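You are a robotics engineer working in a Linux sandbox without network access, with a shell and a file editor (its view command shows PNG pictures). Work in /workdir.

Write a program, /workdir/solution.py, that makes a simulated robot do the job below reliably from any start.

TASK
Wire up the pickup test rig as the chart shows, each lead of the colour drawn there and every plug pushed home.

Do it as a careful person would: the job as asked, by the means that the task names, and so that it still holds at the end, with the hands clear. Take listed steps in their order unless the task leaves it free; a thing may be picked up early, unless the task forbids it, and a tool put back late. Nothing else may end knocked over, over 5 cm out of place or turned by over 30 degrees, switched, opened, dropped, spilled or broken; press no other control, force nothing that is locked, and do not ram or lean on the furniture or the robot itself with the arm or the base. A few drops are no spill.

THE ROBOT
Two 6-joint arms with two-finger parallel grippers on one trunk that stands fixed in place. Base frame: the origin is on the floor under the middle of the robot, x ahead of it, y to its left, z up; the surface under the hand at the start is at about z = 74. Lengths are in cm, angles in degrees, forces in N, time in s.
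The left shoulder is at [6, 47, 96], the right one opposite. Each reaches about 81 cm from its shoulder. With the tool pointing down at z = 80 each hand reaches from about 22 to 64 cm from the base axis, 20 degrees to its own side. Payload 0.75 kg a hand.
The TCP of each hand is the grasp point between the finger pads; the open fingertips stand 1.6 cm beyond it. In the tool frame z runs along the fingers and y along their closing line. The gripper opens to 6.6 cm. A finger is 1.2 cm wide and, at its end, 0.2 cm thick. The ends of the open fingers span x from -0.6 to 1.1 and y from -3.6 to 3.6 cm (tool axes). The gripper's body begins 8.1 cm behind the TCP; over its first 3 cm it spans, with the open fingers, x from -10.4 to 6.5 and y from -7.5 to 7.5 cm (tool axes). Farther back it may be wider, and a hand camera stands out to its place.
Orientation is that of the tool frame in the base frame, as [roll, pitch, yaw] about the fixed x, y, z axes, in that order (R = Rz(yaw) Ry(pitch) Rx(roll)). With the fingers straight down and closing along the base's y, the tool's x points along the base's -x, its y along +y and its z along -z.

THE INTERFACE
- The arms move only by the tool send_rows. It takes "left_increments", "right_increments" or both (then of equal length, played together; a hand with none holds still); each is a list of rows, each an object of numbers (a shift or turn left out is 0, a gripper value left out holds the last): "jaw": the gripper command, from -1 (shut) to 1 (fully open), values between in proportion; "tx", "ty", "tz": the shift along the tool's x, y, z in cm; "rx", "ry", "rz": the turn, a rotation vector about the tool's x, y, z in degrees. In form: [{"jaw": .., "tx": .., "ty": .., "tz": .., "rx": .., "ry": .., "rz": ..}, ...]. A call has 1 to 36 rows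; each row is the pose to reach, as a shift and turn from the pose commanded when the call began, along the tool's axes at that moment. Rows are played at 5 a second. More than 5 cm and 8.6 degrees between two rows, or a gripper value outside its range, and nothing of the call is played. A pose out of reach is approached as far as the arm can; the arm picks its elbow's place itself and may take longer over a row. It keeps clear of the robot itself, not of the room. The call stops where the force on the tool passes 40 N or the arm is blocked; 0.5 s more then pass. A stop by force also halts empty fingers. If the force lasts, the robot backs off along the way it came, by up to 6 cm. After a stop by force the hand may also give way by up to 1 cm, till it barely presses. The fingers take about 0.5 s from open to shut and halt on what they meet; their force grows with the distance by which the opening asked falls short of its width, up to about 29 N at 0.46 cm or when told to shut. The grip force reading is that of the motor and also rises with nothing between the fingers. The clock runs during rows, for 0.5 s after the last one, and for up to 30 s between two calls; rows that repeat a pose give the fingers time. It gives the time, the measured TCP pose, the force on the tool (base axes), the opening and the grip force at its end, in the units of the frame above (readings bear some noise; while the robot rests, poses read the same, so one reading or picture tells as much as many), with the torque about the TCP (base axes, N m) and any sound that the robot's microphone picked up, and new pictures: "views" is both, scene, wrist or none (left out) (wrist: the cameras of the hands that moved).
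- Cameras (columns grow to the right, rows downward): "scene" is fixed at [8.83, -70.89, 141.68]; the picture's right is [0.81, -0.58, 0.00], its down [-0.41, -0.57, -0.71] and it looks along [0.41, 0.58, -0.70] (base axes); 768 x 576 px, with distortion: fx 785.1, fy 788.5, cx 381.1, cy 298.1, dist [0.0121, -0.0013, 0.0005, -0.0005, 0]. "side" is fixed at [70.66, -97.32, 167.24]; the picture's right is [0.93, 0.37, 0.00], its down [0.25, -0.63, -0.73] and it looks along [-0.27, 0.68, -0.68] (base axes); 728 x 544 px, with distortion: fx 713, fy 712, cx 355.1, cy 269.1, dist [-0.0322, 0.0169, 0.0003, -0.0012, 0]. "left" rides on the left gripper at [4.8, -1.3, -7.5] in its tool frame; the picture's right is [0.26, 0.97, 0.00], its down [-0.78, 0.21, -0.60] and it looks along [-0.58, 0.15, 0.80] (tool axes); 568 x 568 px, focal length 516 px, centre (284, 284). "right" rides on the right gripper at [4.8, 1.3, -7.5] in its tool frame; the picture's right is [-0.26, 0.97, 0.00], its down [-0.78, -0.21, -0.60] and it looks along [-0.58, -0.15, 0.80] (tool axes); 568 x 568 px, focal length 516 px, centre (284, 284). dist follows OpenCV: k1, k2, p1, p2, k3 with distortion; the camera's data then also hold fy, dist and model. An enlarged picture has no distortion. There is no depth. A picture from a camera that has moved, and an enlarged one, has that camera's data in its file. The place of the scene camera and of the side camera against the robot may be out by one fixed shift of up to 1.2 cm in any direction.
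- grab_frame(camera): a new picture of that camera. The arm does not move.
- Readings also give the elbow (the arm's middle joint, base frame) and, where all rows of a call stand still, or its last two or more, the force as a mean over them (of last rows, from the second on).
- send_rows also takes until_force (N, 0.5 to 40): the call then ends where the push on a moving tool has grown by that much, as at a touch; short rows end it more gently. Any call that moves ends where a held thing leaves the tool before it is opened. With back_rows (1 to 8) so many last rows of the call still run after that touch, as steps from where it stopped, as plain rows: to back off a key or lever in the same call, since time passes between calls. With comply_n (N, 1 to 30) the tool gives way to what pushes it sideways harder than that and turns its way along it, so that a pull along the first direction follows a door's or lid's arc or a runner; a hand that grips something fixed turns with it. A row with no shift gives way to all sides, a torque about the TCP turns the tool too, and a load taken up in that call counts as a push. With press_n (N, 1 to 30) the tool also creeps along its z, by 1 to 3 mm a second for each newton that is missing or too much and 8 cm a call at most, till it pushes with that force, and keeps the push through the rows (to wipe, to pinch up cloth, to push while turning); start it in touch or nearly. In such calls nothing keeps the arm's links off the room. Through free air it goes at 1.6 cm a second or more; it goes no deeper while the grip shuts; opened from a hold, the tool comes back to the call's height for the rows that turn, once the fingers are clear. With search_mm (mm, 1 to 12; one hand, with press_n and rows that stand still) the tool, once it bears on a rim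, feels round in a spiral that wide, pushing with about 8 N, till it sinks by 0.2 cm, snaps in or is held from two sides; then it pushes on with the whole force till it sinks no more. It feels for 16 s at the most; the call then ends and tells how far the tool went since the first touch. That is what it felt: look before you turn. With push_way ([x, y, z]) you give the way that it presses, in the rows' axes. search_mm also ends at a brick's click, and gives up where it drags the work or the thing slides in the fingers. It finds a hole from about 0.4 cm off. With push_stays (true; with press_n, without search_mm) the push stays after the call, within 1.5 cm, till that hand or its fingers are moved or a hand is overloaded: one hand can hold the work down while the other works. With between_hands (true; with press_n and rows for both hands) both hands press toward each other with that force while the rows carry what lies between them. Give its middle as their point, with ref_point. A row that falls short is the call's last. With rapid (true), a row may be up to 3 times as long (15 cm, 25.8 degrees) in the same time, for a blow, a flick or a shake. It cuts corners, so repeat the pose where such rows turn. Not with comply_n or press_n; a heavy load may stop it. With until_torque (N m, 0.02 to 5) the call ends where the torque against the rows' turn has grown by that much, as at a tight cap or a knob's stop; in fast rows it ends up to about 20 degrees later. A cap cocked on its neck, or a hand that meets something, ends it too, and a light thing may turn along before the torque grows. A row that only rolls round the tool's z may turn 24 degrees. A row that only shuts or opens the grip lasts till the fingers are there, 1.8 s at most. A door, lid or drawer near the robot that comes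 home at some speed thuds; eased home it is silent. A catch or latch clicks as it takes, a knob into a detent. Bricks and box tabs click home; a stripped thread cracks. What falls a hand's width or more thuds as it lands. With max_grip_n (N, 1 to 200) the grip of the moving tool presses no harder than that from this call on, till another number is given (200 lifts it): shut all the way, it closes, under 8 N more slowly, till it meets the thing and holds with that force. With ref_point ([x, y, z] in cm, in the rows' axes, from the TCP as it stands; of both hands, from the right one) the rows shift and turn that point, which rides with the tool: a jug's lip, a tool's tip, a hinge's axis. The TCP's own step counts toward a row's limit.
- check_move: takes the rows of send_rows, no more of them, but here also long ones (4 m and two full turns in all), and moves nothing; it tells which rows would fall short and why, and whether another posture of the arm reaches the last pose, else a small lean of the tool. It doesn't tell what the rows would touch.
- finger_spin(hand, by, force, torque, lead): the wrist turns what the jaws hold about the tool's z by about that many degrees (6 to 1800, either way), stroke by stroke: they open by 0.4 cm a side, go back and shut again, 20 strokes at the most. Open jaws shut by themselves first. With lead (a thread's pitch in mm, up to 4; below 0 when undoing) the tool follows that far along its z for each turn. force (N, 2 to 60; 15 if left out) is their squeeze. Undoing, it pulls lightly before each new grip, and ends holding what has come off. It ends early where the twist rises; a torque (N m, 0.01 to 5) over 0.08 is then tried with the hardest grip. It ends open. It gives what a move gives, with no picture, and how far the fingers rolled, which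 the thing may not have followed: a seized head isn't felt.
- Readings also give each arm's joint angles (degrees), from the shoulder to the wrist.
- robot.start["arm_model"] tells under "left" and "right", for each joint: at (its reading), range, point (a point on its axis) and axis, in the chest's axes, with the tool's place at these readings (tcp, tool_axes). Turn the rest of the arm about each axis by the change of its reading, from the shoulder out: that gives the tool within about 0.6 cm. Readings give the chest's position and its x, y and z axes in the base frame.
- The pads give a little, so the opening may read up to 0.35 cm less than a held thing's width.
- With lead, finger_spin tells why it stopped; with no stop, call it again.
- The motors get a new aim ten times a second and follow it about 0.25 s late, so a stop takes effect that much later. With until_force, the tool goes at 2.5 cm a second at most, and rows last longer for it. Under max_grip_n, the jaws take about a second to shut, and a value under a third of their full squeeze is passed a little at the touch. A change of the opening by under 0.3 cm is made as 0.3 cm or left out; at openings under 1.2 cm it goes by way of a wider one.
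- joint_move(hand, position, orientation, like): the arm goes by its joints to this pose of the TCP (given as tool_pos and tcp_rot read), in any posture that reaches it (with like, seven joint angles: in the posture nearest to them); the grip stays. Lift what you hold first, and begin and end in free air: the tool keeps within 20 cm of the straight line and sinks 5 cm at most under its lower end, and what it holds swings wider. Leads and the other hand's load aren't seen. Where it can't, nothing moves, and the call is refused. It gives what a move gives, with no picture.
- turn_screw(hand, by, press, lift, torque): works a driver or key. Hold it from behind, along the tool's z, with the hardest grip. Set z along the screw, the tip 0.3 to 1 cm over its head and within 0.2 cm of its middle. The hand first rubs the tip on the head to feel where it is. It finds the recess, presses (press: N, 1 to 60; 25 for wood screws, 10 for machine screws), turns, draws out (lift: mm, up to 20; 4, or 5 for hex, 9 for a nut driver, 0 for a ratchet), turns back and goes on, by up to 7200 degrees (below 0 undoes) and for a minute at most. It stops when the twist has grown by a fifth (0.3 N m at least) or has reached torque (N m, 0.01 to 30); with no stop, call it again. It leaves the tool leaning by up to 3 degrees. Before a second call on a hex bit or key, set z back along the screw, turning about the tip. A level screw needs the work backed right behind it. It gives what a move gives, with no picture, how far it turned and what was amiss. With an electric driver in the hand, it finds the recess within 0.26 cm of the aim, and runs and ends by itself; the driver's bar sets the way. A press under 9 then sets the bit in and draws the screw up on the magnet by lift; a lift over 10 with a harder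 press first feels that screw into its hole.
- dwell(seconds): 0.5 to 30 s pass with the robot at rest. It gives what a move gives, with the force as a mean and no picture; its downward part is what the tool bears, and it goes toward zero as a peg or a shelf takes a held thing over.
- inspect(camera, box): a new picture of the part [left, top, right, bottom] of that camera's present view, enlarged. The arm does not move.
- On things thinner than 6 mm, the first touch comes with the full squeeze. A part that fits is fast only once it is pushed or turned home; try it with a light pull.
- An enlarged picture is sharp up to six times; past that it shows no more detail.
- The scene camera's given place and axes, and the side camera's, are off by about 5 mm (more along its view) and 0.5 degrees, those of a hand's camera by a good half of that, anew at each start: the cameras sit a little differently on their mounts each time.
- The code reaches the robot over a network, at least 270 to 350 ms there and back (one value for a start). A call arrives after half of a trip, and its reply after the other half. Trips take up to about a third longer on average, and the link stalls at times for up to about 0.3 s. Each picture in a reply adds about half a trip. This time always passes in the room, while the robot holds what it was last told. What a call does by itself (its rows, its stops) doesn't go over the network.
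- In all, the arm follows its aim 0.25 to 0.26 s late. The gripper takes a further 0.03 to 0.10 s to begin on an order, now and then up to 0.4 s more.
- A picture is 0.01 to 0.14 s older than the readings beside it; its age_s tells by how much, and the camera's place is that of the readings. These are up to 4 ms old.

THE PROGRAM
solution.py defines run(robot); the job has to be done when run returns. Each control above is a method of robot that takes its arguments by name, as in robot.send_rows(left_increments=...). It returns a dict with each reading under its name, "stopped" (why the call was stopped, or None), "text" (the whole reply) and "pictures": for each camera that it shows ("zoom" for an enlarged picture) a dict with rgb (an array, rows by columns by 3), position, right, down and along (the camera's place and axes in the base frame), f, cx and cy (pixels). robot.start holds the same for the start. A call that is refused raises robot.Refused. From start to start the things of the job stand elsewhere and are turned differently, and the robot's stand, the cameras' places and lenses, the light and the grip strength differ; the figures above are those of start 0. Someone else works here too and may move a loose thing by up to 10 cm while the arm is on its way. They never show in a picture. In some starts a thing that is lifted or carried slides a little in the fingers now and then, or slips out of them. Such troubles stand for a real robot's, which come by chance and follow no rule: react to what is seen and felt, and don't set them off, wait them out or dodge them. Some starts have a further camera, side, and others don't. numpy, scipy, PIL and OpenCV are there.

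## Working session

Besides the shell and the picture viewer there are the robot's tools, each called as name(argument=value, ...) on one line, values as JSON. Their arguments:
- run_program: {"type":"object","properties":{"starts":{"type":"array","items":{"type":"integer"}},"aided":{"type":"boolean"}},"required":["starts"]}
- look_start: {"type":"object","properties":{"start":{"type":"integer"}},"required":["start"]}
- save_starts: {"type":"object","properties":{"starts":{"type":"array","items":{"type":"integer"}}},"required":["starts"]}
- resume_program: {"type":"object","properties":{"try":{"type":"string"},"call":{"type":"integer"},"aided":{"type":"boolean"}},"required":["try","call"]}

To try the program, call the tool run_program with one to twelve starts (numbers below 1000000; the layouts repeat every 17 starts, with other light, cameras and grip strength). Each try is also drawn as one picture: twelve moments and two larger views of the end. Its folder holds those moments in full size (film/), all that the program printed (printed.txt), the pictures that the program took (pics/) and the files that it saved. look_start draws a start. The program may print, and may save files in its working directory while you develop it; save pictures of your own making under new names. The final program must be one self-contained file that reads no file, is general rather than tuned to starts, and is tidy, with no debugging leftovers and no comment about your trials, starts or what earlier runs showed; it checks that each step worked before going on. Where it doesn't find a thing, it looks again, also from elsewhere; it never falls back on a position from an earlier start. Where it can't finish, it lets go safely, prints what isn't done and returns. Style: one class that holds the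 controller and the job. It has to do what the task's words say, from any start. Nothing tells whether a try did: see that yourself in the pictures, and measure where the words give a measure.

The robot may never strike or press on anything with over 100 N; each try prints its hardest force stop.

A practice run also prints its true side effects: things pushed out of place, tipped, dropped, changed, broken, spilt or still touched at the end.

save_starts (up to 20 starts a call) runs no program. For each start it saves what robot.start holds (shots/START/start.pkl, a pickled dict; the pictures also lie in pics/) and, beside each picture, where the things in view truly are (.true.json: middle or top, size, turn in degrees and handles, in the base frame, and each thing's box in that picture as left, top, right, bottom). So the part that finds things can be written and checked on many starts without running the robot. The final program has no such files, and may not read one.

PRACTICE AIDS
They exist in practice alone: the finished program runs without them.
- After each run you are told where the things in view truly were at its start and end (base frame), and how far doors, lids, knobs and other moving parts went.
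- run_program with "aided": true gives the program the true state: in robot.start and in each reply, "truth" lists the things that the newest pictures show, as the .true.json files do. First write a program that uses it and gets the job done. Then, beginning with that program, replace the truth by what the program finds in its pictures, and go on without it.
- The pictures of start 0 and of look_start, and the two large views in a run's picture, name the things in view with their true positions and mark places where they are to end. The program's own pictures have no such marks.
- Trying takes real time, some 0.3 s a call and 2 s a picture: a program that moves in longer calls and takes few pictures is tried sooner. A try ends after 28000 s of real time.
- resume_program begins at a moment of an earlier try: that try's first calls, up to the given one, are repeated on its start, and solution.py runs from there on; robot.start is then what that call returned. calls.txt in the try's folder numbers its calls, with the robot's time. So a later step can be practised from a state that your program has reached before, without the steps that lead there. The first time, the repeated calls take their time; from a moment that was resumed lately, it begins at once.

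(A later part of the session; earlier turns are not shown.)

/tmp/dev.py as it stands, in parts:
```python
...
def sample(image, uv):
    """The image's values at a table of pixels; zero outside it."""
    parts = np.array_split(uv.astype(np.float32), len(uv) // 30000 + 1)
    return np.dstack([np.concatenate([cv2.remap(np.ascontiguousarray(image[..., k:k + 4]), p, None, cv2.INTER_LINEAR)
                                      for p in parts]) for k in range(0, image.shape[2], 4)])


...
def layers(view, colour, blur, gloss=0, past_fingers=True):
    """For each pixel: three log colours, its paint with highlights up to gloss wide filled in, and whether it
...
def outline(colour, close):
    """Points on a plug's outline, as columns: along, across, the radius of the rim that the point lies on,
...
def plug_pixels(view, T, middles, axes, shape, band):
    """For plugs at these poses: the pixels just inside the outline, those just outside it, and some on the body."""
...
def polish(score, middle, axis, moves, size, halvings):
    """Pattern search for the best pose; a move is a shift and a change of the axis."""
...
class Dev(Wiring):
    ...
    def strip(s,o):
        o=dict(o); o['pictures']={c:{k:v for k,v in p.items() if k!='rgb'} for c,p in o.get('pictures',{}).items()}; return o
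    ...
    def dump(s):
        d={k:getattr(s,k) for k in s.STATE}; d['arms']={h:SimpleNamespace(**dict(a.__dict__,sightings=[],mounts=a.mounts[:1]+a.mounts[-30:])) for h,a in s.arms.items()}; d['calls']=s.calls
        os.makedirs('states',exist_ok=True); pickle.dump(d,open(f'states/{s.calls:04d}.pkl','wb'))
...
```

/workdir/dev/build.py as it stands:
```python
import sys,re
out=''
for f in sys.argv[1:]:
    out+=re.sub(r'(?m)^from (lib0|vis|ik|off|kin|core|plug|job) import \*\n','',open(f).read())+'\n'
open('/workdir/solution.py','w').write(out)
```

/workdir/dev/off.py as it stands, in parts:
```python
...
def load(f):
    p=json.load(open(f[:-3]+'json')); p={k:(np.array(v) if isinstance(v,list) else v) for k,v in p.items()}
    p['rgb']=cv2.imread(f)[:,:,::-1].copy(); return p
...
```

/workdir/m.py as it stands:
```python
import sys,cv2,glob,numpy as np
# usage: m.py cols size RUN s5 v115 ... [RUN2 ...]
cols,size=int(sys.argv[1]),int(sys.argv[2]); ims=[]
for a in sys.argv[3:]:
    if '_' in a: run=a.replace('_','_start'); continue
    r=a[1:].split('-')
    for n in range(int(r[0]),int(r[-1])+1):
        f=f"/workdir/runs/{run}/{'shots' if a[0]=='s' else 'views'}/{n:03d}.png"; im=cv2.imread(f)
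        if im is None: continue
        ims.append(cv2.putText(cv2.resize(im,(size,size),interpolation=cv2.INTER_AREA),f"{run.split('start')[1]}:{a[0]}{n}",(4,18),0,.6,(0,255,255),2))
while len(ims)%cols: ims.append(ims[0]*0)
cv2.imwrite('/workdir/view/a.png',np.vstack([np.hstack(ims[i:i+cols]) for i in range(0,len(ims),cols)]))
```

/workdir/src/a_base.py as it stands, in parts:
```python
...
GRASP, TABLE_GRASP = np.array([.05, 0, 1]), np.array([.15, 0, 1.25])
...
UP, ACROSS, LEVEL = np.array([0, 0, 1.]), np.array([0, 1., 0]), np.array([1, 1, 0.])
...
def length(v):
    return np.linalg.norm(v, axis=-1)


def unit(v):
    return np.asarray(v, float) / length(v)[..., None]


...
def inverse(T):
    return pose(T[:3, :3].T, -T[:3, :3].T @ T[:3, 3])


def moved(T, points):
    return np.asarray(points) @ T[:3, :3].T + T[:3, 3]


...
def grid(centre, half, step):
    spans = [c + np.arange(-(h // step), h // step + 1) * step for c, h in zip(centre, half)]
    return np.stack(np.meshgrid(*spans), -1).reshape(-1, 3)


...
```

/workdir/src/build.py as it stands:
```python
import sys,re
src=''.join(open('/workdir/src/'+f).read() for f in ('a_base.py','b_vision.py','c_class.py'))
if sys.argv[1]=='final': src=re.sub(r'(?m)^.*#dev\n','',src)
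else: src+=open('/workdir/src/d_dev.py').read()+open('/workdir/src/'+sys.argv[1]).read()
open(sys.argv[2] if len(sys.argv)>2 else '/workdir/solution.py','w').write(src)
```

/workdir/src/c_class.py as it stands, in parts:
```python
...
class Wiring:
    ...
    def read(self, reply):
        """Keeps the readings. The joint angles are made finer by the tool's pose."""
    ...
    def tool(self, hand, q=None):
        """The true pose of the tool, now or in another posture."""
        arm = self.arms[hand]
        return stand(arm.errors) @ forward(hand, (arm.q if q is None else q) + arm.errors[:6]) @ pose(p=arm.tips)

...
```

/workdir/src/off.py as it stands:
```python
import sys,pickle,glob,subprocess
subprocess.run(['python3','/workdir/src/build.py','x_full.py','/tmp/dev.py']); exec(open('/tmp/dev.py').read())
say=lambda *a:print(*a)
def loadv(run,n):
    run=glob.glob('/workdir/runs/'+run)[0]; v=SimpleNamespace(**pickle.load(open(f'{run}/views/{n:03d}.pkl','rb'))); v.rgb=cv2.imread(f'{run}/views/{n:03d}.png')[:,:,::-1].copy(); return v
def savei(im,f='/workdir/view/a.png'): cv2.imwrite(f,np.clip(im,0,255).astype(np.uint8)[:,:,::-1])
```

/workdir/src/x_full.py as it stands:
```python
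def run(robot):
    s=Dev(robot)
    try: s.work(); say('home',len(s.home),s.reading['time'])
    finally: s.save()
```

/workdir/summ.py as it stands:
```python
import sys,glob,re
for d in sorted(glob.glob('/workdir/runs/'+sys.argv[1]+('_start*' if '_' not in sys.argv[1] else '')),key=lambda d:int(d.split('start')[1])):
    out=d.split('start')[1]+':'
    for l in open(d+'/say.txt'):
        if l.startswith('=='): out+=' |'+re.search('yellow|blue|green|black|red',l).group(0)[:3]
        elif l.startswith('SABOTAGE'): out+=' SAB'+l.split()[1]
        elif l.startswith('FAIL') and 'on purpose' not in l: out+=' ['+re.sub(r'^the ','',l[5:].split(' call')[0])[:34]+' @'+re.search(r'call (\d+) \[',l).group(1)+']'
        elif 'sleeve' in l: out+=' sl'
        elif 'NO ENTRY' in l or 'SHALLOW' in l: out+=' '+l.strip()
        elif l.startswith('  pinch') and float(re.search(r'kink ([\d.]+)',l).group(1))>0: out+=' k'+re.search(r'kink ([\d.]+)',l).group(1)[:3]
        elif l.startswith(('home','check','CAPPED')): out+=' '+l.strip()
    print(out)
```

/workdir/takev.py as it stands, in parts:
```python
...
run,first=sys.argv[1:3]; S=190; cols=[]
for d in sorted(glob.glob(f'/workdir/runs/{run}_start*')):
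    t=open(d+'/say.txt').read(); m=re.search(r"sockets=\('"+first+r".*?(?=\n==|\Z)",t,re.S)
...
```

```bash
cd /workdir; cat > /tmp/ts.py <<'E'
import pickle,sys,numpy as np
def ts(d,name,x,y):
    L=pickle.load(open('runs/'+d+'/log.pkl','rb')); last=None; out=[]
    for i,(nm,k,o) in enumerate(L):
        snd=[w for w in ('snap','pop') if w in o.get('text','')]
        for e in o.get('truth',[]) or []:
            if e['name']==name and np.hypot(e['centre'][0]-x,e['centre'][1]-y)<.6 and e['centre'][2]<81:
                if e['centre'][2]!=last: out.append(f"{i}:{e['centre'][2]}/{e.get('tilt')}{snd or ''}"); last=e['centre'][2]
    print(d,name,' '.join(out))
ts('036_start29','green plug',51.1,2.5); ts('036_start37','black plug',35.3,16); ts('037_start41','black plug',40.3,10.9); ts('041_start35','blue plug',51.7,9.5); ts('041_start38','red plug',41.2,15.9)
E
python3 /tmp/ts.py; python3 summ.py 036_start29;  python3 summ.py 036_start37; python3 summ.py 037_start41; python3 summ.py 041_start35; python3 summ.py 041_start38; grep -n "step" runs/041_start35/say.txt | sed -n 5,12p;  grep -n "step" runs/041_start38/say.txt | tail -8; grep "step" runs/036_start29/say.txt | sed -n 9,18p
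```

```text
036_start29 green plug 231:80.4/0 232:79.9/0 234:79.3/0['snap'] 334:79.4/2 337:79.5/3 340:79.7/4 341:80.0/9
036_start37 black plug 296:80.3/4 297:80.2/4 299:79.9/2 301:79.8/2 302:79.7/3 303:79.3/2['snap'] 342:79.4/2 343:79.5/2 344:79.6/2 345:80.0/3 413:80.3/5 414:80.0/5 416:79.9/4 417:79.8/3 418:79.3/2['snap']
037_start41 black plug 305:80.3/3 306:80.0/3 308:79.8/3 310:79.3/1['snap'] 410:79.4/1 411:79.5/1 413:79.7/1 458:80.3/3 459:80.0/4 461:79.9/4 463:79.3/1['snap']
041_start35 blue plug 135:80.3/3 136:80.0/3 138:79.7/1 139:79.3/1['snap'] 158:79.4/4 209:79.5/1 211:79.6/1 212:80.2/3 235:80.7/2 236:80.6/2 237:80.7/2 238:80.3/2 239:79.9/2 241:79.7/2 242:79.3/2['snap']
041_start38 red plug 519:80.2/5 520:80.1/6 522:80.0/6 524:79.6/5['snap'] 633:79.7/1 634:79.9/1 672:80.4/8 673:80.2/7 676:80.1/8 677:80.0/8 679:79.5/1['snap']
29: |yel |blu NO ENTRY |gre SHALLOW NO ENTRY NO ENTRY [plug does not go into bridge picku @318] [plug is stuck @343] [right hand does not have the plug @353] [plug is no longer there @375] [plug is no longer there @409] [plug is no longer there @447] [plug is no longer there @489] [plug is no longer there @527] [plug is no longer there @565] [plug is no longer there @603] [plug is no longer there @641] [plug is no longer there @679] |bla |bla |bla |red check 0 [] |gre [plug is no longer there @1060] [plug is no longer there @1098] [plug is no longer there @1136] [plug is no longer there @1174] [plug is no longer there @1212] [plug is no longer there @1250] [plug is no longer there @1288] [plug is no longer there @1326] [plug is no longer there @1368] [plug is no longer there @1406] [plug is no longer there @1444] [plug is no longer there @1482] check 0 [] home 12 4527.6
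37: |yel |blu |gre |bla [plug has turned in the fingers @324] k0.6 [cord is caught @360] [left hand does not have the plug @383] |bla |bla |red sl check 0 [] home 14 1864.1
41: |yel |blu |gre [stopped in row 1 (right hand): the @191] |bla sl sl sl sl sl sl [plug does not snap into amp in @385] [left hand does not have the plug @398] k0.7 [right hand does not have the cord @430] k0.6 [right hand does not have the cord @470] CAPPED home 7 1125.4
35: |yel |blu [left hand does not have the plug @156] [left hand does not have the plug @174] [left hand does not have the plug @192] k0.0 |gre |bla |bla |bla |red check 0 [] home 14 1884.5
38: |yel |blu |gre |bla |bla |bla |red sl sl sl sl sl sl [plug does not snap into amp power @608] [left hand does not have the plug @621] k0.4 [right hand does not have the cord @647] k0.3 sl sl sl sl sl sl [plug does not snap into amp power @759] [left hand does not have the plug @773] CAPPED home 13 1950.2
49: step yellow ['middle pickup'] [] plug None call 84 t 264.3
65: step blue [] [] None None call 106 t 312.6
72: step blue [] [] plug None call 117 t 354.2
75: step blue [] [] plug cord call 125 t 386.6
88: step blue ['neck pickup'] [] None cord call 144 t 431.4
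93: step blue ['neck pickup'] [] None cord call 162 t 472.2
98: step blue ['neck pickup'] [] None cord call 180 t 515.1
103: step blue ['neck pickup'] [] None None call 203 t 573.6
344: step red ['battery', 'amp power'] ['amp power'] None None call 617 t 1578.7
348: step red ['battery'] [] None None call 626 t 1602.0
355: step red [] [] plug None call 637 t 1627.6
362: step red [] [] plug None call 652 t 1683.7
366: step red [] [] plug cord call 662 t 1721.8
382: step red ['battery'] [] None cord call 684 t 1773.0
387: step red ['battery'] [] plug None call 707 t 1831.2
410: step red ['battery', 'amp power'] ['amp power'] None None call 768 t 1937.4
 step blue ['selector neck'] [] None cord call 163 t 429.0
 step blue ['selector neck'] [] plug None call 177 t 457.4
 step green [] [] None None call 198 t 502.8
 step green [] [] plug None call 210 t 537.2
 step green [] [] plug cord call 219 t 565.5
 step green ['selector bridge'] [] None cord call 239 t 609.5
 step green ['selector bridge'] [] plug None call 265 t 657.5
 step green ['selector bridge'] [] plug None call 323 t 805.6
 step green ['selector bridge'] [] None None call 327 t 815.7
 step green ['selector bridge'] ['selector bridge'] plug None call 344 t 856.9
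```

```bash
cd /workdir; awk '/^== .*selector out/{f=1} /^== .*red/{f=0} f' runs/043_start35/say.txt | grep -v "^   press" | cut -c1-170 | head -70
```

```text
== namespace(colour='black', sockets=('selector out', 'volume in'), side='right', worker='right', helper='left', carried=False, tried=[]) t 1191.9
 step black [] [] None None call 384 t 1191.9
  table views [142, 143, 144]
  found [([29.19, -23.1, 74.6 ], [-0.02, 1., 0. ], 0.67), ([33.19, -23.01, 74.6 ], [-0.02, 1., 0. ], 0.67)]
  option -10.1 [29.19 -23.1 74.6 ] right
  pick view 145 [([-0.05, -0., 0. ], 0.65)]
  pick view 146 [([0., -0.02, 0. ], 0.66)]
  closed 1.08 opening 3.4 at [0.75 -0.01 -0.03] tilt 51.15
 step black [] [] plug None call 395 t 1237.2
  hanging [147, 148] [([1.42, 0.04, -1.86], [0.01, 0.12, -0.99], 0.78)]
  hanging [149, 150] [([-0.05, 0.07, 0. ], [0.03, 0.09, -1. ], 0.78)]
  pinch [38.97 -4.01 104.55] kink 0.0 azimuth -70 [-0.68 -0.63 6.41]
 step black [] [] plug cord call 405 t 1290.4
  approach selector out 74.03 50.73
  carried [0.25 0.2 0.3 ] [[0.4, 0.0, 2.3], [0.5, 0.8, 2.8]]
  in hand 155 [0.48 -0.04 1.5 ] was [0.28 -0. 1.34] tilt 54.84 51.15 0.71
  ref 156 stroke err [0.13 -0.07 -0.13] hole [0.31 0.01 -0.13] seen [0.01 -0.02 0. ]
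  try [0. 0.] got [0.03 0.01 -0.13]
   shift 0 157
   TEXT ['heard: snap']
  corner 0.89
 step black ['selector out'] [] None cord call 425 t 1340.7
  hanging [159, 160] [([-1.11, 0.07, 0.18], [-0.06, 0.06, -1. ], 0.76)]
  take -30 1.15 161
 step black ['selector out'] [] plug None call 437 t 1377.5
  approach volume in 78.18 50.41
  carried [0.05 -0.03 -0.09] [[0.8, -0.1, 1.9]]
  in hand 164 [0.27 -0.01 1.14] was [0.23 -0. 1.1 ] tilt 48.35 49.97 0.69
  ref 165 stroke err [0.17 -0.2 -0.06] hole [0.17 -0.02 -0.06] seen [0.02 -0.07 0. ]
  try [0. 0.] got [0.08 0. -0.08]
  try [-0.04 0. ] got [-0.14 -0.03 -0.25]
   shift 13 166
  SHALLOW
  in hand 169 [0.16 -0.01 1.05] was [0.27 -0.01 1.14] tilt 79.20 48.35 0.63
  in hand 172 [0.16 -0.01 1.05] was [0.27 -0.01 1.14] tilt 80.41 48.35 0.62
  in hand 175 [0.19 -0.01 1.06] was [0.27 -0.01 1.14] tilt 82.54 48.35 0.61
FAIL the plug has turned in the fingers call 465 [2.97, 1.08]
  shot 6
 step black ['selector out'] [] plug None call 470 t 1458.7
 step black ['selector out'] [] None None call 474 t 1469.4
  approach selector out 74.03 50.73
   TEXT ['heard: pop']
 step black [] [] plug None call 487 t 1501.8
  hanging [176, 177] [([-2.07, 3.88, -0.09], [-0.38, 0.04, -0.92], 0.77)]
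  hanging [178, 179] [([0., -0.02, -0.03], [-0.37, 0.02, -0.93], 0.77), ([0.85, -0.68, -0.15], [0.12, -0.36, -0.92], 0.55)]
  pinch [39.16 -0.17 105.6 ] kink 0.22 azimuth -70 [2.96 -0.54 5.72]
 step black [] [] plug cord call 497 t 1549.6
  approach selector out 74.03 50.73
  carried [-0.23 -0.12 -0.23] [[1.3, -0.8, 1.6], [0.3, -0.4, 1.7]]
  in hand 184 [0.52 -0.03 1.2 ] was [0.42 0. 1.13] tilt 63.16 50.31 0.68
  in hand 187 [0.53 -0.03 1.21] was [0.42 0. 1.13] tilt 63.34 50.31 0.68
  in hand 190 [0.53 -0.04 1.21] was [0.42 0. 1.13] tilt 64.71 50.31 0.66
FAIL the plug has turned in the fingers call 511 [0.18, 1.08]
  shot 7
 step black [] [] plug cord call 513 t 1582.6
 step black [] [] None cord call 517 t 1592.6
  hanging [193, 194] [([0.51, -3.03, 1.06], [0.54, 0.21, -0.81], 0.7)]
  hanging [195, 196] [([-0.12, 0.06, 0.38], [0.54, 0.23, -0.81], 0.69)]
  take -30 1.08 197
 step black [] [] plug cord call 532 t 1647.6
  approach selector out 74.03 50.73
  carried [0.01 0.03 -0.09] [[-3.7, -3.5, 2.6], [0.8, -0.7, 1.8]]
  in hand 201 [-0.06 -0.02 0.97] was [0.17 0. 1.17] tilt 51.31 50.19 0.68
  ref 202 stroke err [0.29 -0.07 -0.03] hole [0.1 -0. -0.03] seen [-0.05 -0.02 0. ]
  try [0. 0.] got [-0.04 -0. -0.35]
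   shift 1 203
   TEXT ['heard: snap']
  corner 0.23
 step black ['selector out'] [] None cord call 550 t 1691.8
  hanging [205, 206] [([1.8, 1.11, 0.02], [0.19, 0.16, -0.97], 0.75)]
```

```bash
cd /workdir; awk '/^== .*selector out/{f=1} /^== .*red/{f=0} f' runs/043_start35/say.txt | sed -n 28,50p | cut -c1-170; python3 m.py 4 400 043_35 v161 v164-167 v169 s6 v184; python3 - <<'E'
import pickle
L=pickle.load(open('/workdir/runs/043_start35/log.pkl','rb'))
for i in range(445,460):
    n,k,o=L[i]
    if 'time' in o: print(i,o['right_tool_pos'],o['right_contact_force'],o['right_gripper_width'],[(e['centre'],e['tilt']) for e in o.get('truth',[]) if e['name']=='black plug' and e['centre'][1]<-8 and e['centre'][0]<33])
E
```

```text
 step black ['selector out'] [] None cord call 425 t 1340.7
  hanging [159, 160] [([-1.11, 0.07, 0.18], [-0.06, 0.06, -1. ], 0.76)]
  take -30 1.15 161
 step black ['selector out'] [] plug None call 437 t 1377.5
  approach volume in 78.18 50.41
  carried [0.05 -0.03 -0.09] [[0.8, -0.1, 1.9]]
  in hand 164 [0.27 -0.01 1.14] was [0.23 -0. 1.1 ] tilt 48.35 49.97 0.69
  ref 165 stroke err [0.17 -0.2 -0.06] hole [0.17 -0.02 -0.06] seen [0.02 -0.07 0. ]
  try [0. 0.] got [0.08 0. -0.08]
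   press 5.0 tilt 46.72 [0.04 -0.02 -0.08] F [-4.81 2.55 12.1 ] 1.08
  try [-0.04 0. ] got [-0.14 -0.03 -0.25]
   press 6.0 tilt 48.45 [0.02 -0.19 -0.4 ] F [-2.21 1.77 11.2 ] 1.08
   shift 13 166
  SHALLOW
   press -3.0 tilt 46.31 [0.02 -0.46 0.29] F [2.93 -1.41 -0.1 ] 1.08
   press -6.0 tilt 46.31 [0.27 -0.46 0.8 ] F [3.61 -0.32 -0.2 ] 1.08
  in hand 169 [0.16 -0.01 1.05] was [0.27 -0.01 1.14] tilt 79.20 48.35 0.63
  in hand 172 [0.16 -0.01 1.05] was [0.27 -0.01 1.14] tilt 80.41 48.35 0.62
  in hand 175 [0.19 -0.01 1.06] was [0.27 -0.01 1.14] tilt 82.54 48.35 0.61
FAIL the plug has turned in the fingers call 465 [2.97, 1.08]
  shot 6
 step black ['selector out'] [] plug None call 470 t 1458.7
 step black ['selector out'] [] None None call 474 t 1469.4
446 [30.09, -14.91, 81.72] [-4.3, -4.7, 14.4] 1.08 []
447 [30.14, -14.85, 81.65] [-4.0, -3.7, 12.1] 1.08 []
448 [30.04, -15.1, 81.56] [-3.3, -3.6, 10.3] 1.08 []
449 [30.21, -15.24, 81.42] [-2.4, -1.5, 11.2] 1.08 []
450 [30.67, -15.28, 81.7] [2.3, 2.3, -0.1] 1.08 []
451 [30.74, -15.11, 82.21] [1.5, 3.3, -0.2] 1.08 []
452 [30.77, -15.18, 82.15] [-0.7, 0.3, 0.3] 1.08 []
453 [30.78, -15.3, 85.02] [3.3, 2.8, -0.2] 1.08 []
454 [29.94, -15.61, 86.55] [4.7, 2.6, 0.6] 1.08 []
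455 [29.67, -15.27, 84.71] [0.4, 0.1, 2.8] 1.08 []
456 [29.78, -15.07, 83.46] [-0.6, -1.0, 2.3] 1.08 []
457 [29.38, -14.96, 92.62] [4.0, 3.2, -2.8] 1.08 []
458 [30.05, -15.26, 86.34] [-2.9, -2.7, 1.5] 1.08 []
459 [29.88, -15.28, 85.0] [0.7, 1.4, 2.5] 1.08 []
```

View /workdir/view/a.png

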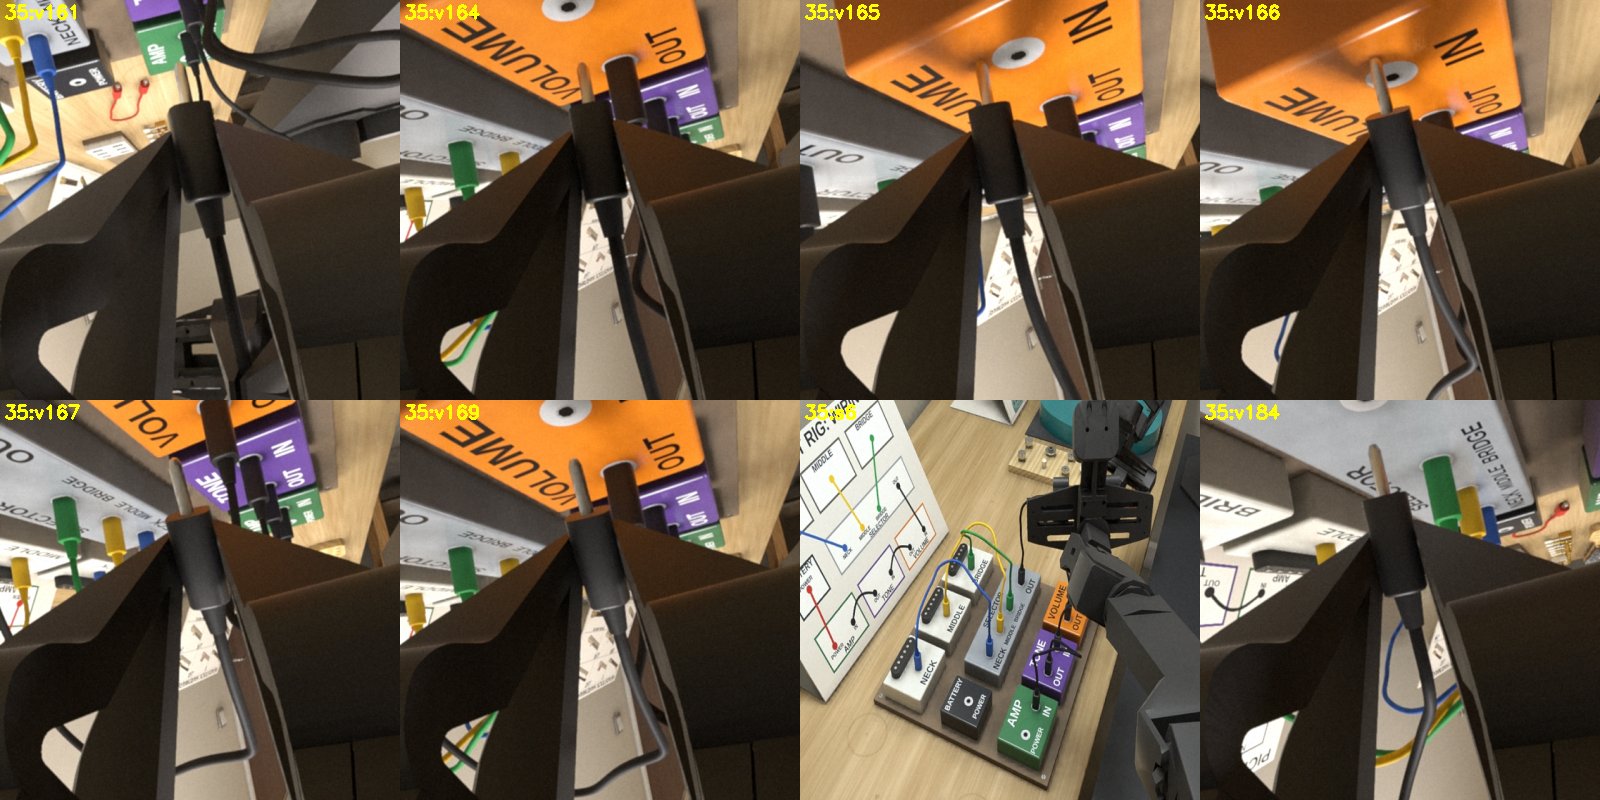

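```bash
cd /workdir; cat > /tmp/dep.py <<'E'
exec(open('/workdir/src/off.py').read())
import re
rows=[]
for d in sorted(glob.glob('runs/043_start*')):
    run=d.split('/')[1]; took=None; hang=None
    for l in open(d+'/say.txt'):
        if l.startswith('=='): col=re.search('yellow|blue|green|black|red',l).group(0)
        if l.startswith('  hanging'): hang=[int(x) for x in re.search(r'\[(\d+), (\d+)\]',l).groups()]
        if l.startswith('  take'): took=int(l.split()[3]); way=int(l.split()[1]); w=float(l.split()[2]); h0=hang
        if l.startswith('  closed'): took=None
        if l.startswith('  in hand') and took:
            n=int(l.split()[2]); m=re.search(r'\[([^]]*)\] was \[([^]]*)\] tilt ([\d.]+)',l); mid=np.array(m.group(1).split(),float); tl=float(m.group(3))
        if l.startswith('  ref') and took:
            h=float(re.search(r'hole \[([^]]*)\]',l).group(1).split()[0]); rows.append((run,col,h0,took,way,w,n,mid,tl,h)); took=None
pickle.dump(rows,open('/tmp/rows.pkl','wb'))
def fit(view,col,mid,axis,close):
    T=inverse(view.tool)@view.T; sight=unit(mid-T[:3,3]); shape=outline(col,True)
    image=layers(view,col,1.1,35,False)[...,:4]
    part=shape[5].astype(int); parts,band=np.eye(6)[part]/np.bincount(part),np.array([.08,.05,.14,.07,.04,.045])[part]
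    def score(middles,axes):
        inner,outer,body=plug_pixels(view,T,middles,axes,shape,band)
        step=.03+length((sample(image,inner)-sample(image,outer))[...,:3]); fill=sample(image,body)[...,3].mean(1)
        return np.sqrt(fill)*np.exp(np.log((step/(step+.4))@parts).mean(1))
    up=unit(np.cross(ACROSS,sight))
    g=grid((0,0,0),(1.5,.12,.2),.04); g=g[np.round(g[:,0]/.04)%2==0]
    ms=mid+g@[sight,ACROSS,up]; sc=score(ms,np.tile(axis,(len(ms),1)))
    return g[sc.argmax(),0],sc.max()
out=[]
for run,col,h0,took,way,w,n,mid,tl,h in rows:
    axis=np.array([np.sin(np.radians(tl)),0,np.cos(np.radians(tl))])
    v=loadv(run,n); d,s=fit(v,col,mid,axis,True); out.append((h,-d,s))
    print(run[9:],col[:3],way,w,'hole',h,'size',round(-d,2),round(s,2),end=' | ' if len(out)%3 else '\n')
out=np.array(out); print(np.corrcoef(out[:,0],out[:,1])[0,1],np.std(out[:,0]),np.std(out[:,0]-out[:,1]),np.mean(out,0))
E
python3 /tmp/dep.py
```

```text
21 yel -30 1.15 hole 0.57 size -0.0 0.74 | 21 blu -30 1.1 hole 0.42 size -0.16 0.75 | 21 gre 20 1.1 hole 0.17 size -0.24 0.77
21 bla 20 1.15 hole 0.58 size -0.24 0.76 | 21 bla -30 1.08 hole 0.25 size -0.0 0.78 | 21 bla 20 1.2 hole 0.29 size 0.08 0.71
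21 red 20 1.22 hole 0.25 size -0.56 0.68 | 35 yel -30 1.15 hole 0.3 size -0.0 0.79 | 35 blu -30 1.15 hole 0.21 size -0.24 0.77
35 gre -30 1.15 hole 0.1 size -0.48 0.75 | 35 bla -30 1.1 hole 0.27 size -0.0 0.8 | 35 bla -30 1.15 hole 0.22 size -0.32 0.76
35 bla -30 1.15 hole 0.17 size -0.16 0.7 | 35 bla -30 1.08 hole 0.1 size -0.16 0.72 | 35 bla -30 1.15 hole 0.15 size -0.24 0.72
35 red 20 1.22 hole 0.41 size -0.0 0.68 | 38 yel -30 1.13 hole 0.58 size -0.0 0.77 | 38 blu 20 1.13 hole 0.35 size -0.4 0.73
38 gre 20 1.11 hole 0.04 size -0.24 0.76 | 38 bla -30 1.15 hole 0.62 size 0.24 0.79 | 38 bla -30 1.07 hole 0.29 size -0.0 0.77
38 bla -30 1.13 hole 0.21 size -0.4 0.72 | 38 red -30 1.11 hole 0.2 size -0.48 0.7 | 42 yel 20 1.15 hole 0.16 size -0.48 0.75
42 blu -30 1.16 hole 0.27 size -0.08 0.77 | 42 gre -30 1.16 hole 0.14 size -0.24 0.75 | 42 bla -30 1.09 hole 0.11 size -0.4 0.73
42 bla -30 1.18 hole 0.18 size -0.16 0.76 | 42 bla 20 1.18 hole 0.13 size -0.16 0.73 | 42 red 20 1.21 hole 0.31 size -0.48 0.66
43 yel -20 1.13 hole 0.11 size -0.24 0.73 | 43 blu -30 1.11 hole 0.3 size -0.24 0.71 | 43 gre -30 1.11 hole 0.18 size -0.48 0.75
43 bla -30 1.09 hole 0.13 size -0.4 0.67 | 43 bla -30 1.11 hole 0.28 size -0.08 0.79 | 43 bla -30 1.18 hole 0.18 size -0.08 0.76
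43 red -30 1.15 hole 0.56 size 0.08 0.71 | 45 yel 40 1.1 hole 0.27 size -0.24 0.79 | 45 blu 20 1.13 hole 0.14 size -0.32 0.74
45 gre -30 1.16 hole 0.38 size -0.08 0.77 | 45 bla 20 1.13 hole 0.01 size 1.28 0.6 | 45 bla 20 1.1 hole 0.55 size -0.0 0.81
45 bla 20 1.04 hole 1.34 size 0.8 0.68 | 45 red 20 1.16 hole 0.37 size -0.48 0.7 | 46 yel -30 1.12 hole 0.32 size -0.0 0.8
46 blu 20 1.12 hole 0.0 size -0.32 0.73 | 46 gre 30 1.12 hole 0.06 size -0.4 0.76 | 46 bla 20 1.22 hole 0.14 size -0.16 0.79
46 bla 20 1.12 hole 0.1 size -0.48 0.7 | 46 bla 20 1.12 hole 0.07 size -0.32 0.72 | 46 red 20 1.22 hole 0.13 size -0.48 0.65
47 yel -30 1.12 hole 0.48 size 0.16 0.79 | 47 blu -30 1.11 hole 0.35 size -0.08 0.78 | 47 gre 20 1.12 hole 0.12 size -0.24 0.76
47 bla -30 1.11 hole 0.23 size -0.16 0.79 | 47 bla -30 1.11 hole 0.16 size -0.56 0.74 | 47 bla 20 1.09 hole 0.08 size -0.4 0.72
47 red 20 0.96 hole 1.08 size 0.16 0.63 | 48 yel 20 1.1 hole 0.12 size -0.24 0.79 | 48 blu -30 1.18 hole 0.27 size -0.08 0.76
48 gre 20 1.22 hole 0.36 size 0.08 0.75 | 48 bla 20 1.18 hole 0.33 size 0.16 0.66 | 48 bla 20 1.22 hole 0.36 size -0.0 0.8
48 bla -30 1.12 hole 0.5 size 0.16 0.73 | 48 red -30 1.12 hole 0.31 size 0.08 0.7 | 49 yel 20 1.11 hole 0.17 size -0.24 0.77
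49 blu -30 1.14 hole 0.28 size 0.08 0.74 | 49 gre 20 1.14 hole -0.28 size -0.72 0.66 | 49 bla 20 1.14 hole 0.03 size -0.32 0.78
49 bla 20 1.11 hole 0.22 size 0.08 0.76 | 50 yel -30 1.18 hole 0.2 size -0.4 0.75 | 50 blu 20 1.15 hole 0.16 size -0.48 0.71
50 gre -30 1.12 hole 0.12 size 0.08 0.76 | 50 bla -30 1.12 hole 0.2 size -0.16 0.79 | 50 bla 20 1.15 hole -0.07 size 1.2 0.65
50 bla 20 1.15 hole -0.02 size -0.4 0.73 | 50 red 20 1.25 hole 0.37 size -0.32 0.72 | 55 yel -30 1.08 hole 0.79 size -0.0 0.68
55 blu -30 1.08 hole 0.38 size -0.4 0.74 | 55 gre 20 1.12 hole 0.31 size -0.0 0.77 | 55 bla -30 1.08 hole 0.7 size -0.0 0.78
55 bla -30 1.12 hole 0.03 size -0.32 0.77 | 55 bla -30 1.12 hole 0.09 size -0.24 0.73 | 55 red 20 1.12 hole 0.01 size -0.72 0.66
0.3763536695306939 0.2321184053056385 0.31998695675657013 [ 0.26 -0.15  0.74]
```

```bash
cd /workdir; cat > /tmp/dep2.py <<'E'
exec(open('/workdir/src/off.py').read())
import time
rows=pickle.load(open('/tmp/rows.pkl','rb'))
def near_plug(view,colour,guess):
    sight=unit(guess.middle-view.T[:3,3]); side=unit(np.cross(guess.axis,sight)); frame=np.array([side,np.cross(sight,side),sight])
    shape=outline(colour,True); shape=shape[:,shape[5]>0]
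    part=shape[5].astype(int)-1; parts=np.eye(5)[part]/np.bincount(part)
    def scorer(blur,band):
        image=layers(view,colour,blur,35,False)[...,:4]
        def score(middles,axes):
            inner,outer,body=plug_pixels(view,view.T,middles,axes,shape,band)
            step=.03+length((sample(image,inner)-sample(image,outer))[...,:3]); fill=sample(image,body)[...,3].mean(1)
            return np.sqrt(fill)*np.exp(np.log((step/(step+.4))@parts).mean(1))
        return score
    coarse=scorer(2.5,.12); fine=scorer(1.1,np.array([.05,.08,.07,.04,.045])[part])
    ms=guess.middle+grid((0,0,0),(.8,.8,0),.08)@frame
    moves=np.block([[frame[:2],0*frame[:2]],[0*side,side*.5],[frame[2]*4,0*side]])
    fits=[]
    for d in (-1.2,-.6,0,.6):
        sc=coarse(ms+sight*d,np.tile(guess.axis,(len(ms),1)))
        f=polish(coarse,ms[sc.argmax()]+sight*d,guess.axis,moves,.05,1)
        fits.append(polish(fine,f.middle,f.axis,moves,.03,2))
    f=max(fits,key=lambda f:f.score); return (f.middle-guess.middle)@frame.T,f.score
out=[]; t=time.time()
for run,col,h0,took,way,w,n,mid,tl,h in rows:
    v=loadv(run,took); axis=v.tool[:3,:3]@np.array([np.sin(np.radians(50)),0,np.cos(np.radians(50))])
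    g=SimpleNamespace(middle=moved(v.tool,GRASP)+axis*.2,axis=axis)
    e,s=near_plug(v,col,g); out.append((h,-e[2],s,col=='red'))
    print(run[9:],col[:3],took,h,round(-e[2],2),round(s,2),end=' | ' if len(out)%5 else '\n')
out=np.array(out); r=out[:,0]-out[:,1]; print(); print(np.corrcoef(out[:,0],out[:,1])[0,1],np.std(out[:,0]),np.std(r),np.median(r),1.48*np.median(abs(r-np.median(r))),np.median(r[out[:,3]>0]),(time.time()-t)/len(out))
E
python3 /tmp/dep2.py
```

```text
21 yel 36 0.57 0.1 0.71 | 21 blu 61 0.42 0.1 0.69 | 21 gre 87 0.17 -0.14 0.81 | 21 bla 113 0.58 -0.56 0.77 | 21 bla 138 0.25 -0.38 0.73
21 bla 164 0.29 -0.02 0.8 | 21 red 192 0.25 -0.58 0.73 | 35 yel 36 0.3 0.02 0.72 | 35 blu 61 0.21 -0.0 0.71 | 35 gre 86 0.1 -0.34 0.7
35 bla 111 0.27 0.16 0.72 | 35 bla 136 0.22 -0.44 0.63 | 35 bla 161 0.17 -0.9 0.78 | 35 bla 197 0.1 -0.28 0.66 | 35 bla 207 0.15 -0.56 0.71
35 red 233 0.41 -0.22 0.79 | 38 yel 36 0.58 0.34 0.72 | 38 blu 62 0.35 -0.56 0.75 | 38 gre 97 0.04 -0.16 0.78 | 38 bla 123 0.62 0.06 0.76
38 bla 148 0.29 -0.34 0.7 | 38 bla 174 0.21 -0.56 0.76 | 38 red 199 0.2 -0.68 0.77 | 42 yel 37 0.16 -0.54 0.73 | 42 blu 62 0.27 0.24 0.67
42 gre 88 0.14 -0.22 0.67 | 42 bla 113 0.11 -0.64 0.74 | 42 bla 138 0.18 -0.28 0.67 | 42 bla 165 0.13 -0.44 0.78 | 42 red 192 0.31 -0.66 0.77
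43 yel 36 0.11 -0.16 0.65 | 43 blu 61 0.3 -0.1 0.68 | 43 gre 90 0.18 -0.04 0.75 | 43 bla 115 0.13 -0.42 0.66 | 43 bla 140 0.28 -0.2 0.72
43 bla 165 0.18 -0.46 0.71 | 43 red 190 0.56 -0.04 0.69 | 45 yel 37 0.27 -0.34 0.76 | 45 blu 63 0.14 -0.22 0.73 | 45 gre 88 0.38 -0.08 0.72
45 bla 114 0.01 -0.3 0.77 | 45 bla 147 0.55 -0.34 0.79 | 45 bla 180 1.34 1.32 0.81 | 45 red 210 0.37 -0.62 0.75 | 46 yel 36 0.32 0.12 0.69
46 blu 62 0.0 -0.66 0.76 | 46 gre 88 0.06 -0.42 0.79 | 46 bla 114 0.14 -0.32 0.75 | 46 bla 140 0.1 -0.42 0.69 | 46 bla 173 0.07 -0.32 0.74
46 red 199 0.13 -0.66 0.78 | 47 yel 36 0.48 0.12 0.64 | 47 blu 61 0.35 -0.0 0.68 | 47 gre 87 0.12 -0.48 0.8 | 47 bla 112 0.23 0.28 0.76
47 bla 138 0.16 -0.22 0.71 | 47 bla 165 0.08 -0.46 0.78 | 47 red 196 1.08 0.74 0.77 | 48 yel 37 0.12 -0.16 0.78 | 48 blu 62 0.27 0.02 0.64
48 gre 88 0.36 0.2 0.73 | 48 bla 115 0.33 0.22 0.72 | 48 bla 156 0.36 -0.1 0.77 | 48 bla 181 0.5 0.22 0.69 | 48 red 207 0.31 -0.28 0.74
49 yel 37 0.17 -0.42 0.76 | 49 blu 63 0.28 0.0 0.74 | 49 gre 89 -0.28 -0.78 0.78 | 49 bla 115 0.03 -0.36 0.75 | 49 bla 142 0.22 0.4 0.74
50 yel 36 0.2 -0.22 0.69 | 50 blu 62 0.16 -0.34 0.72 | 50 gre 87 0.12 -0.16 0.67 | 50 bla 112 0.2 -0.06 0.75 | 50 bla 138 -0.07 -1.02 0.74
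50 bla 172 -0.02 -0.32 0.78 | 50 red 198 0.37 -0.86 0.79 | 55 yel 36 0.79 0.5 0.68 | 55 blu 61 0.38 -0.94 0.71 | 55 gre 87 0.31 -0.1 0.79
55 bla 112 0.7 0.52 0.75 | 55 bla 137 0.03 -0.6 0.71 | 55 bla 162 0.09 -0.54 0.76 | 55 red 188 0.01 -0.8 0.69 | 
0.6842314127121177 0.2321184053056385 0.2839172404647291 0.4599999999999993 0.251600000000004 0.809999999999994 0.3158294161160787
```

```bash
cd /workdir; python3 - <<'E'
import glob,re,subprocess
args=[];n=0;tot=0
for run in ('037','038','039','040','041','043'):
  for d in sorted(glob.glob(f'runs/{run}_start*')):
    for l in open(d+'/say.txt'):
        if l.startswith('  take'):
            p=l.split(); tot+=1
            try: w=float(p[2]); v=int(p[3])
            except Exception: continue
            if w<1.06: print(d[5:],l.strip(),end=' | '); args+=[d[5:].replace('start',''),f'v{v}']; n+=1
print(n,tot)
subprocess.run(['python3','m.py','6','280']+args[:48])
E
```

```text
037_start45 take -30 0.75 166 | 037_start45 take -30 0.84 171 | 037_start45 take 30 0.75 172 | 037_start45 take -30 0.84 177 | 037_start53 take -30 1.04 200 | 039_start53 take 0 0.0 50 | 040_start14 take -30 1.01 26 | 040_start8 take -30 1.03 66 | 041_start35 take -30 0.0 58 | 041_start35 take -30 0.0 63 | 041_start35 take -30 0.0 68 | 041_start41 take -20 0.0 152 | 041_start45 take -30 0.75 160 | 041_start45 take -30 0.87 165 | 041_start45 take 20 0.96 166 | 043_start45 take -30 0.78 174 | 043_start45 take -30 0.81 179 | 043_start45 take 20 1.04 180 | 043_start47 take -30 0.79 190 | 043_start47 take -30 1.03 195 | 043_start47 take 20 0.96 196 | 21 486
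```

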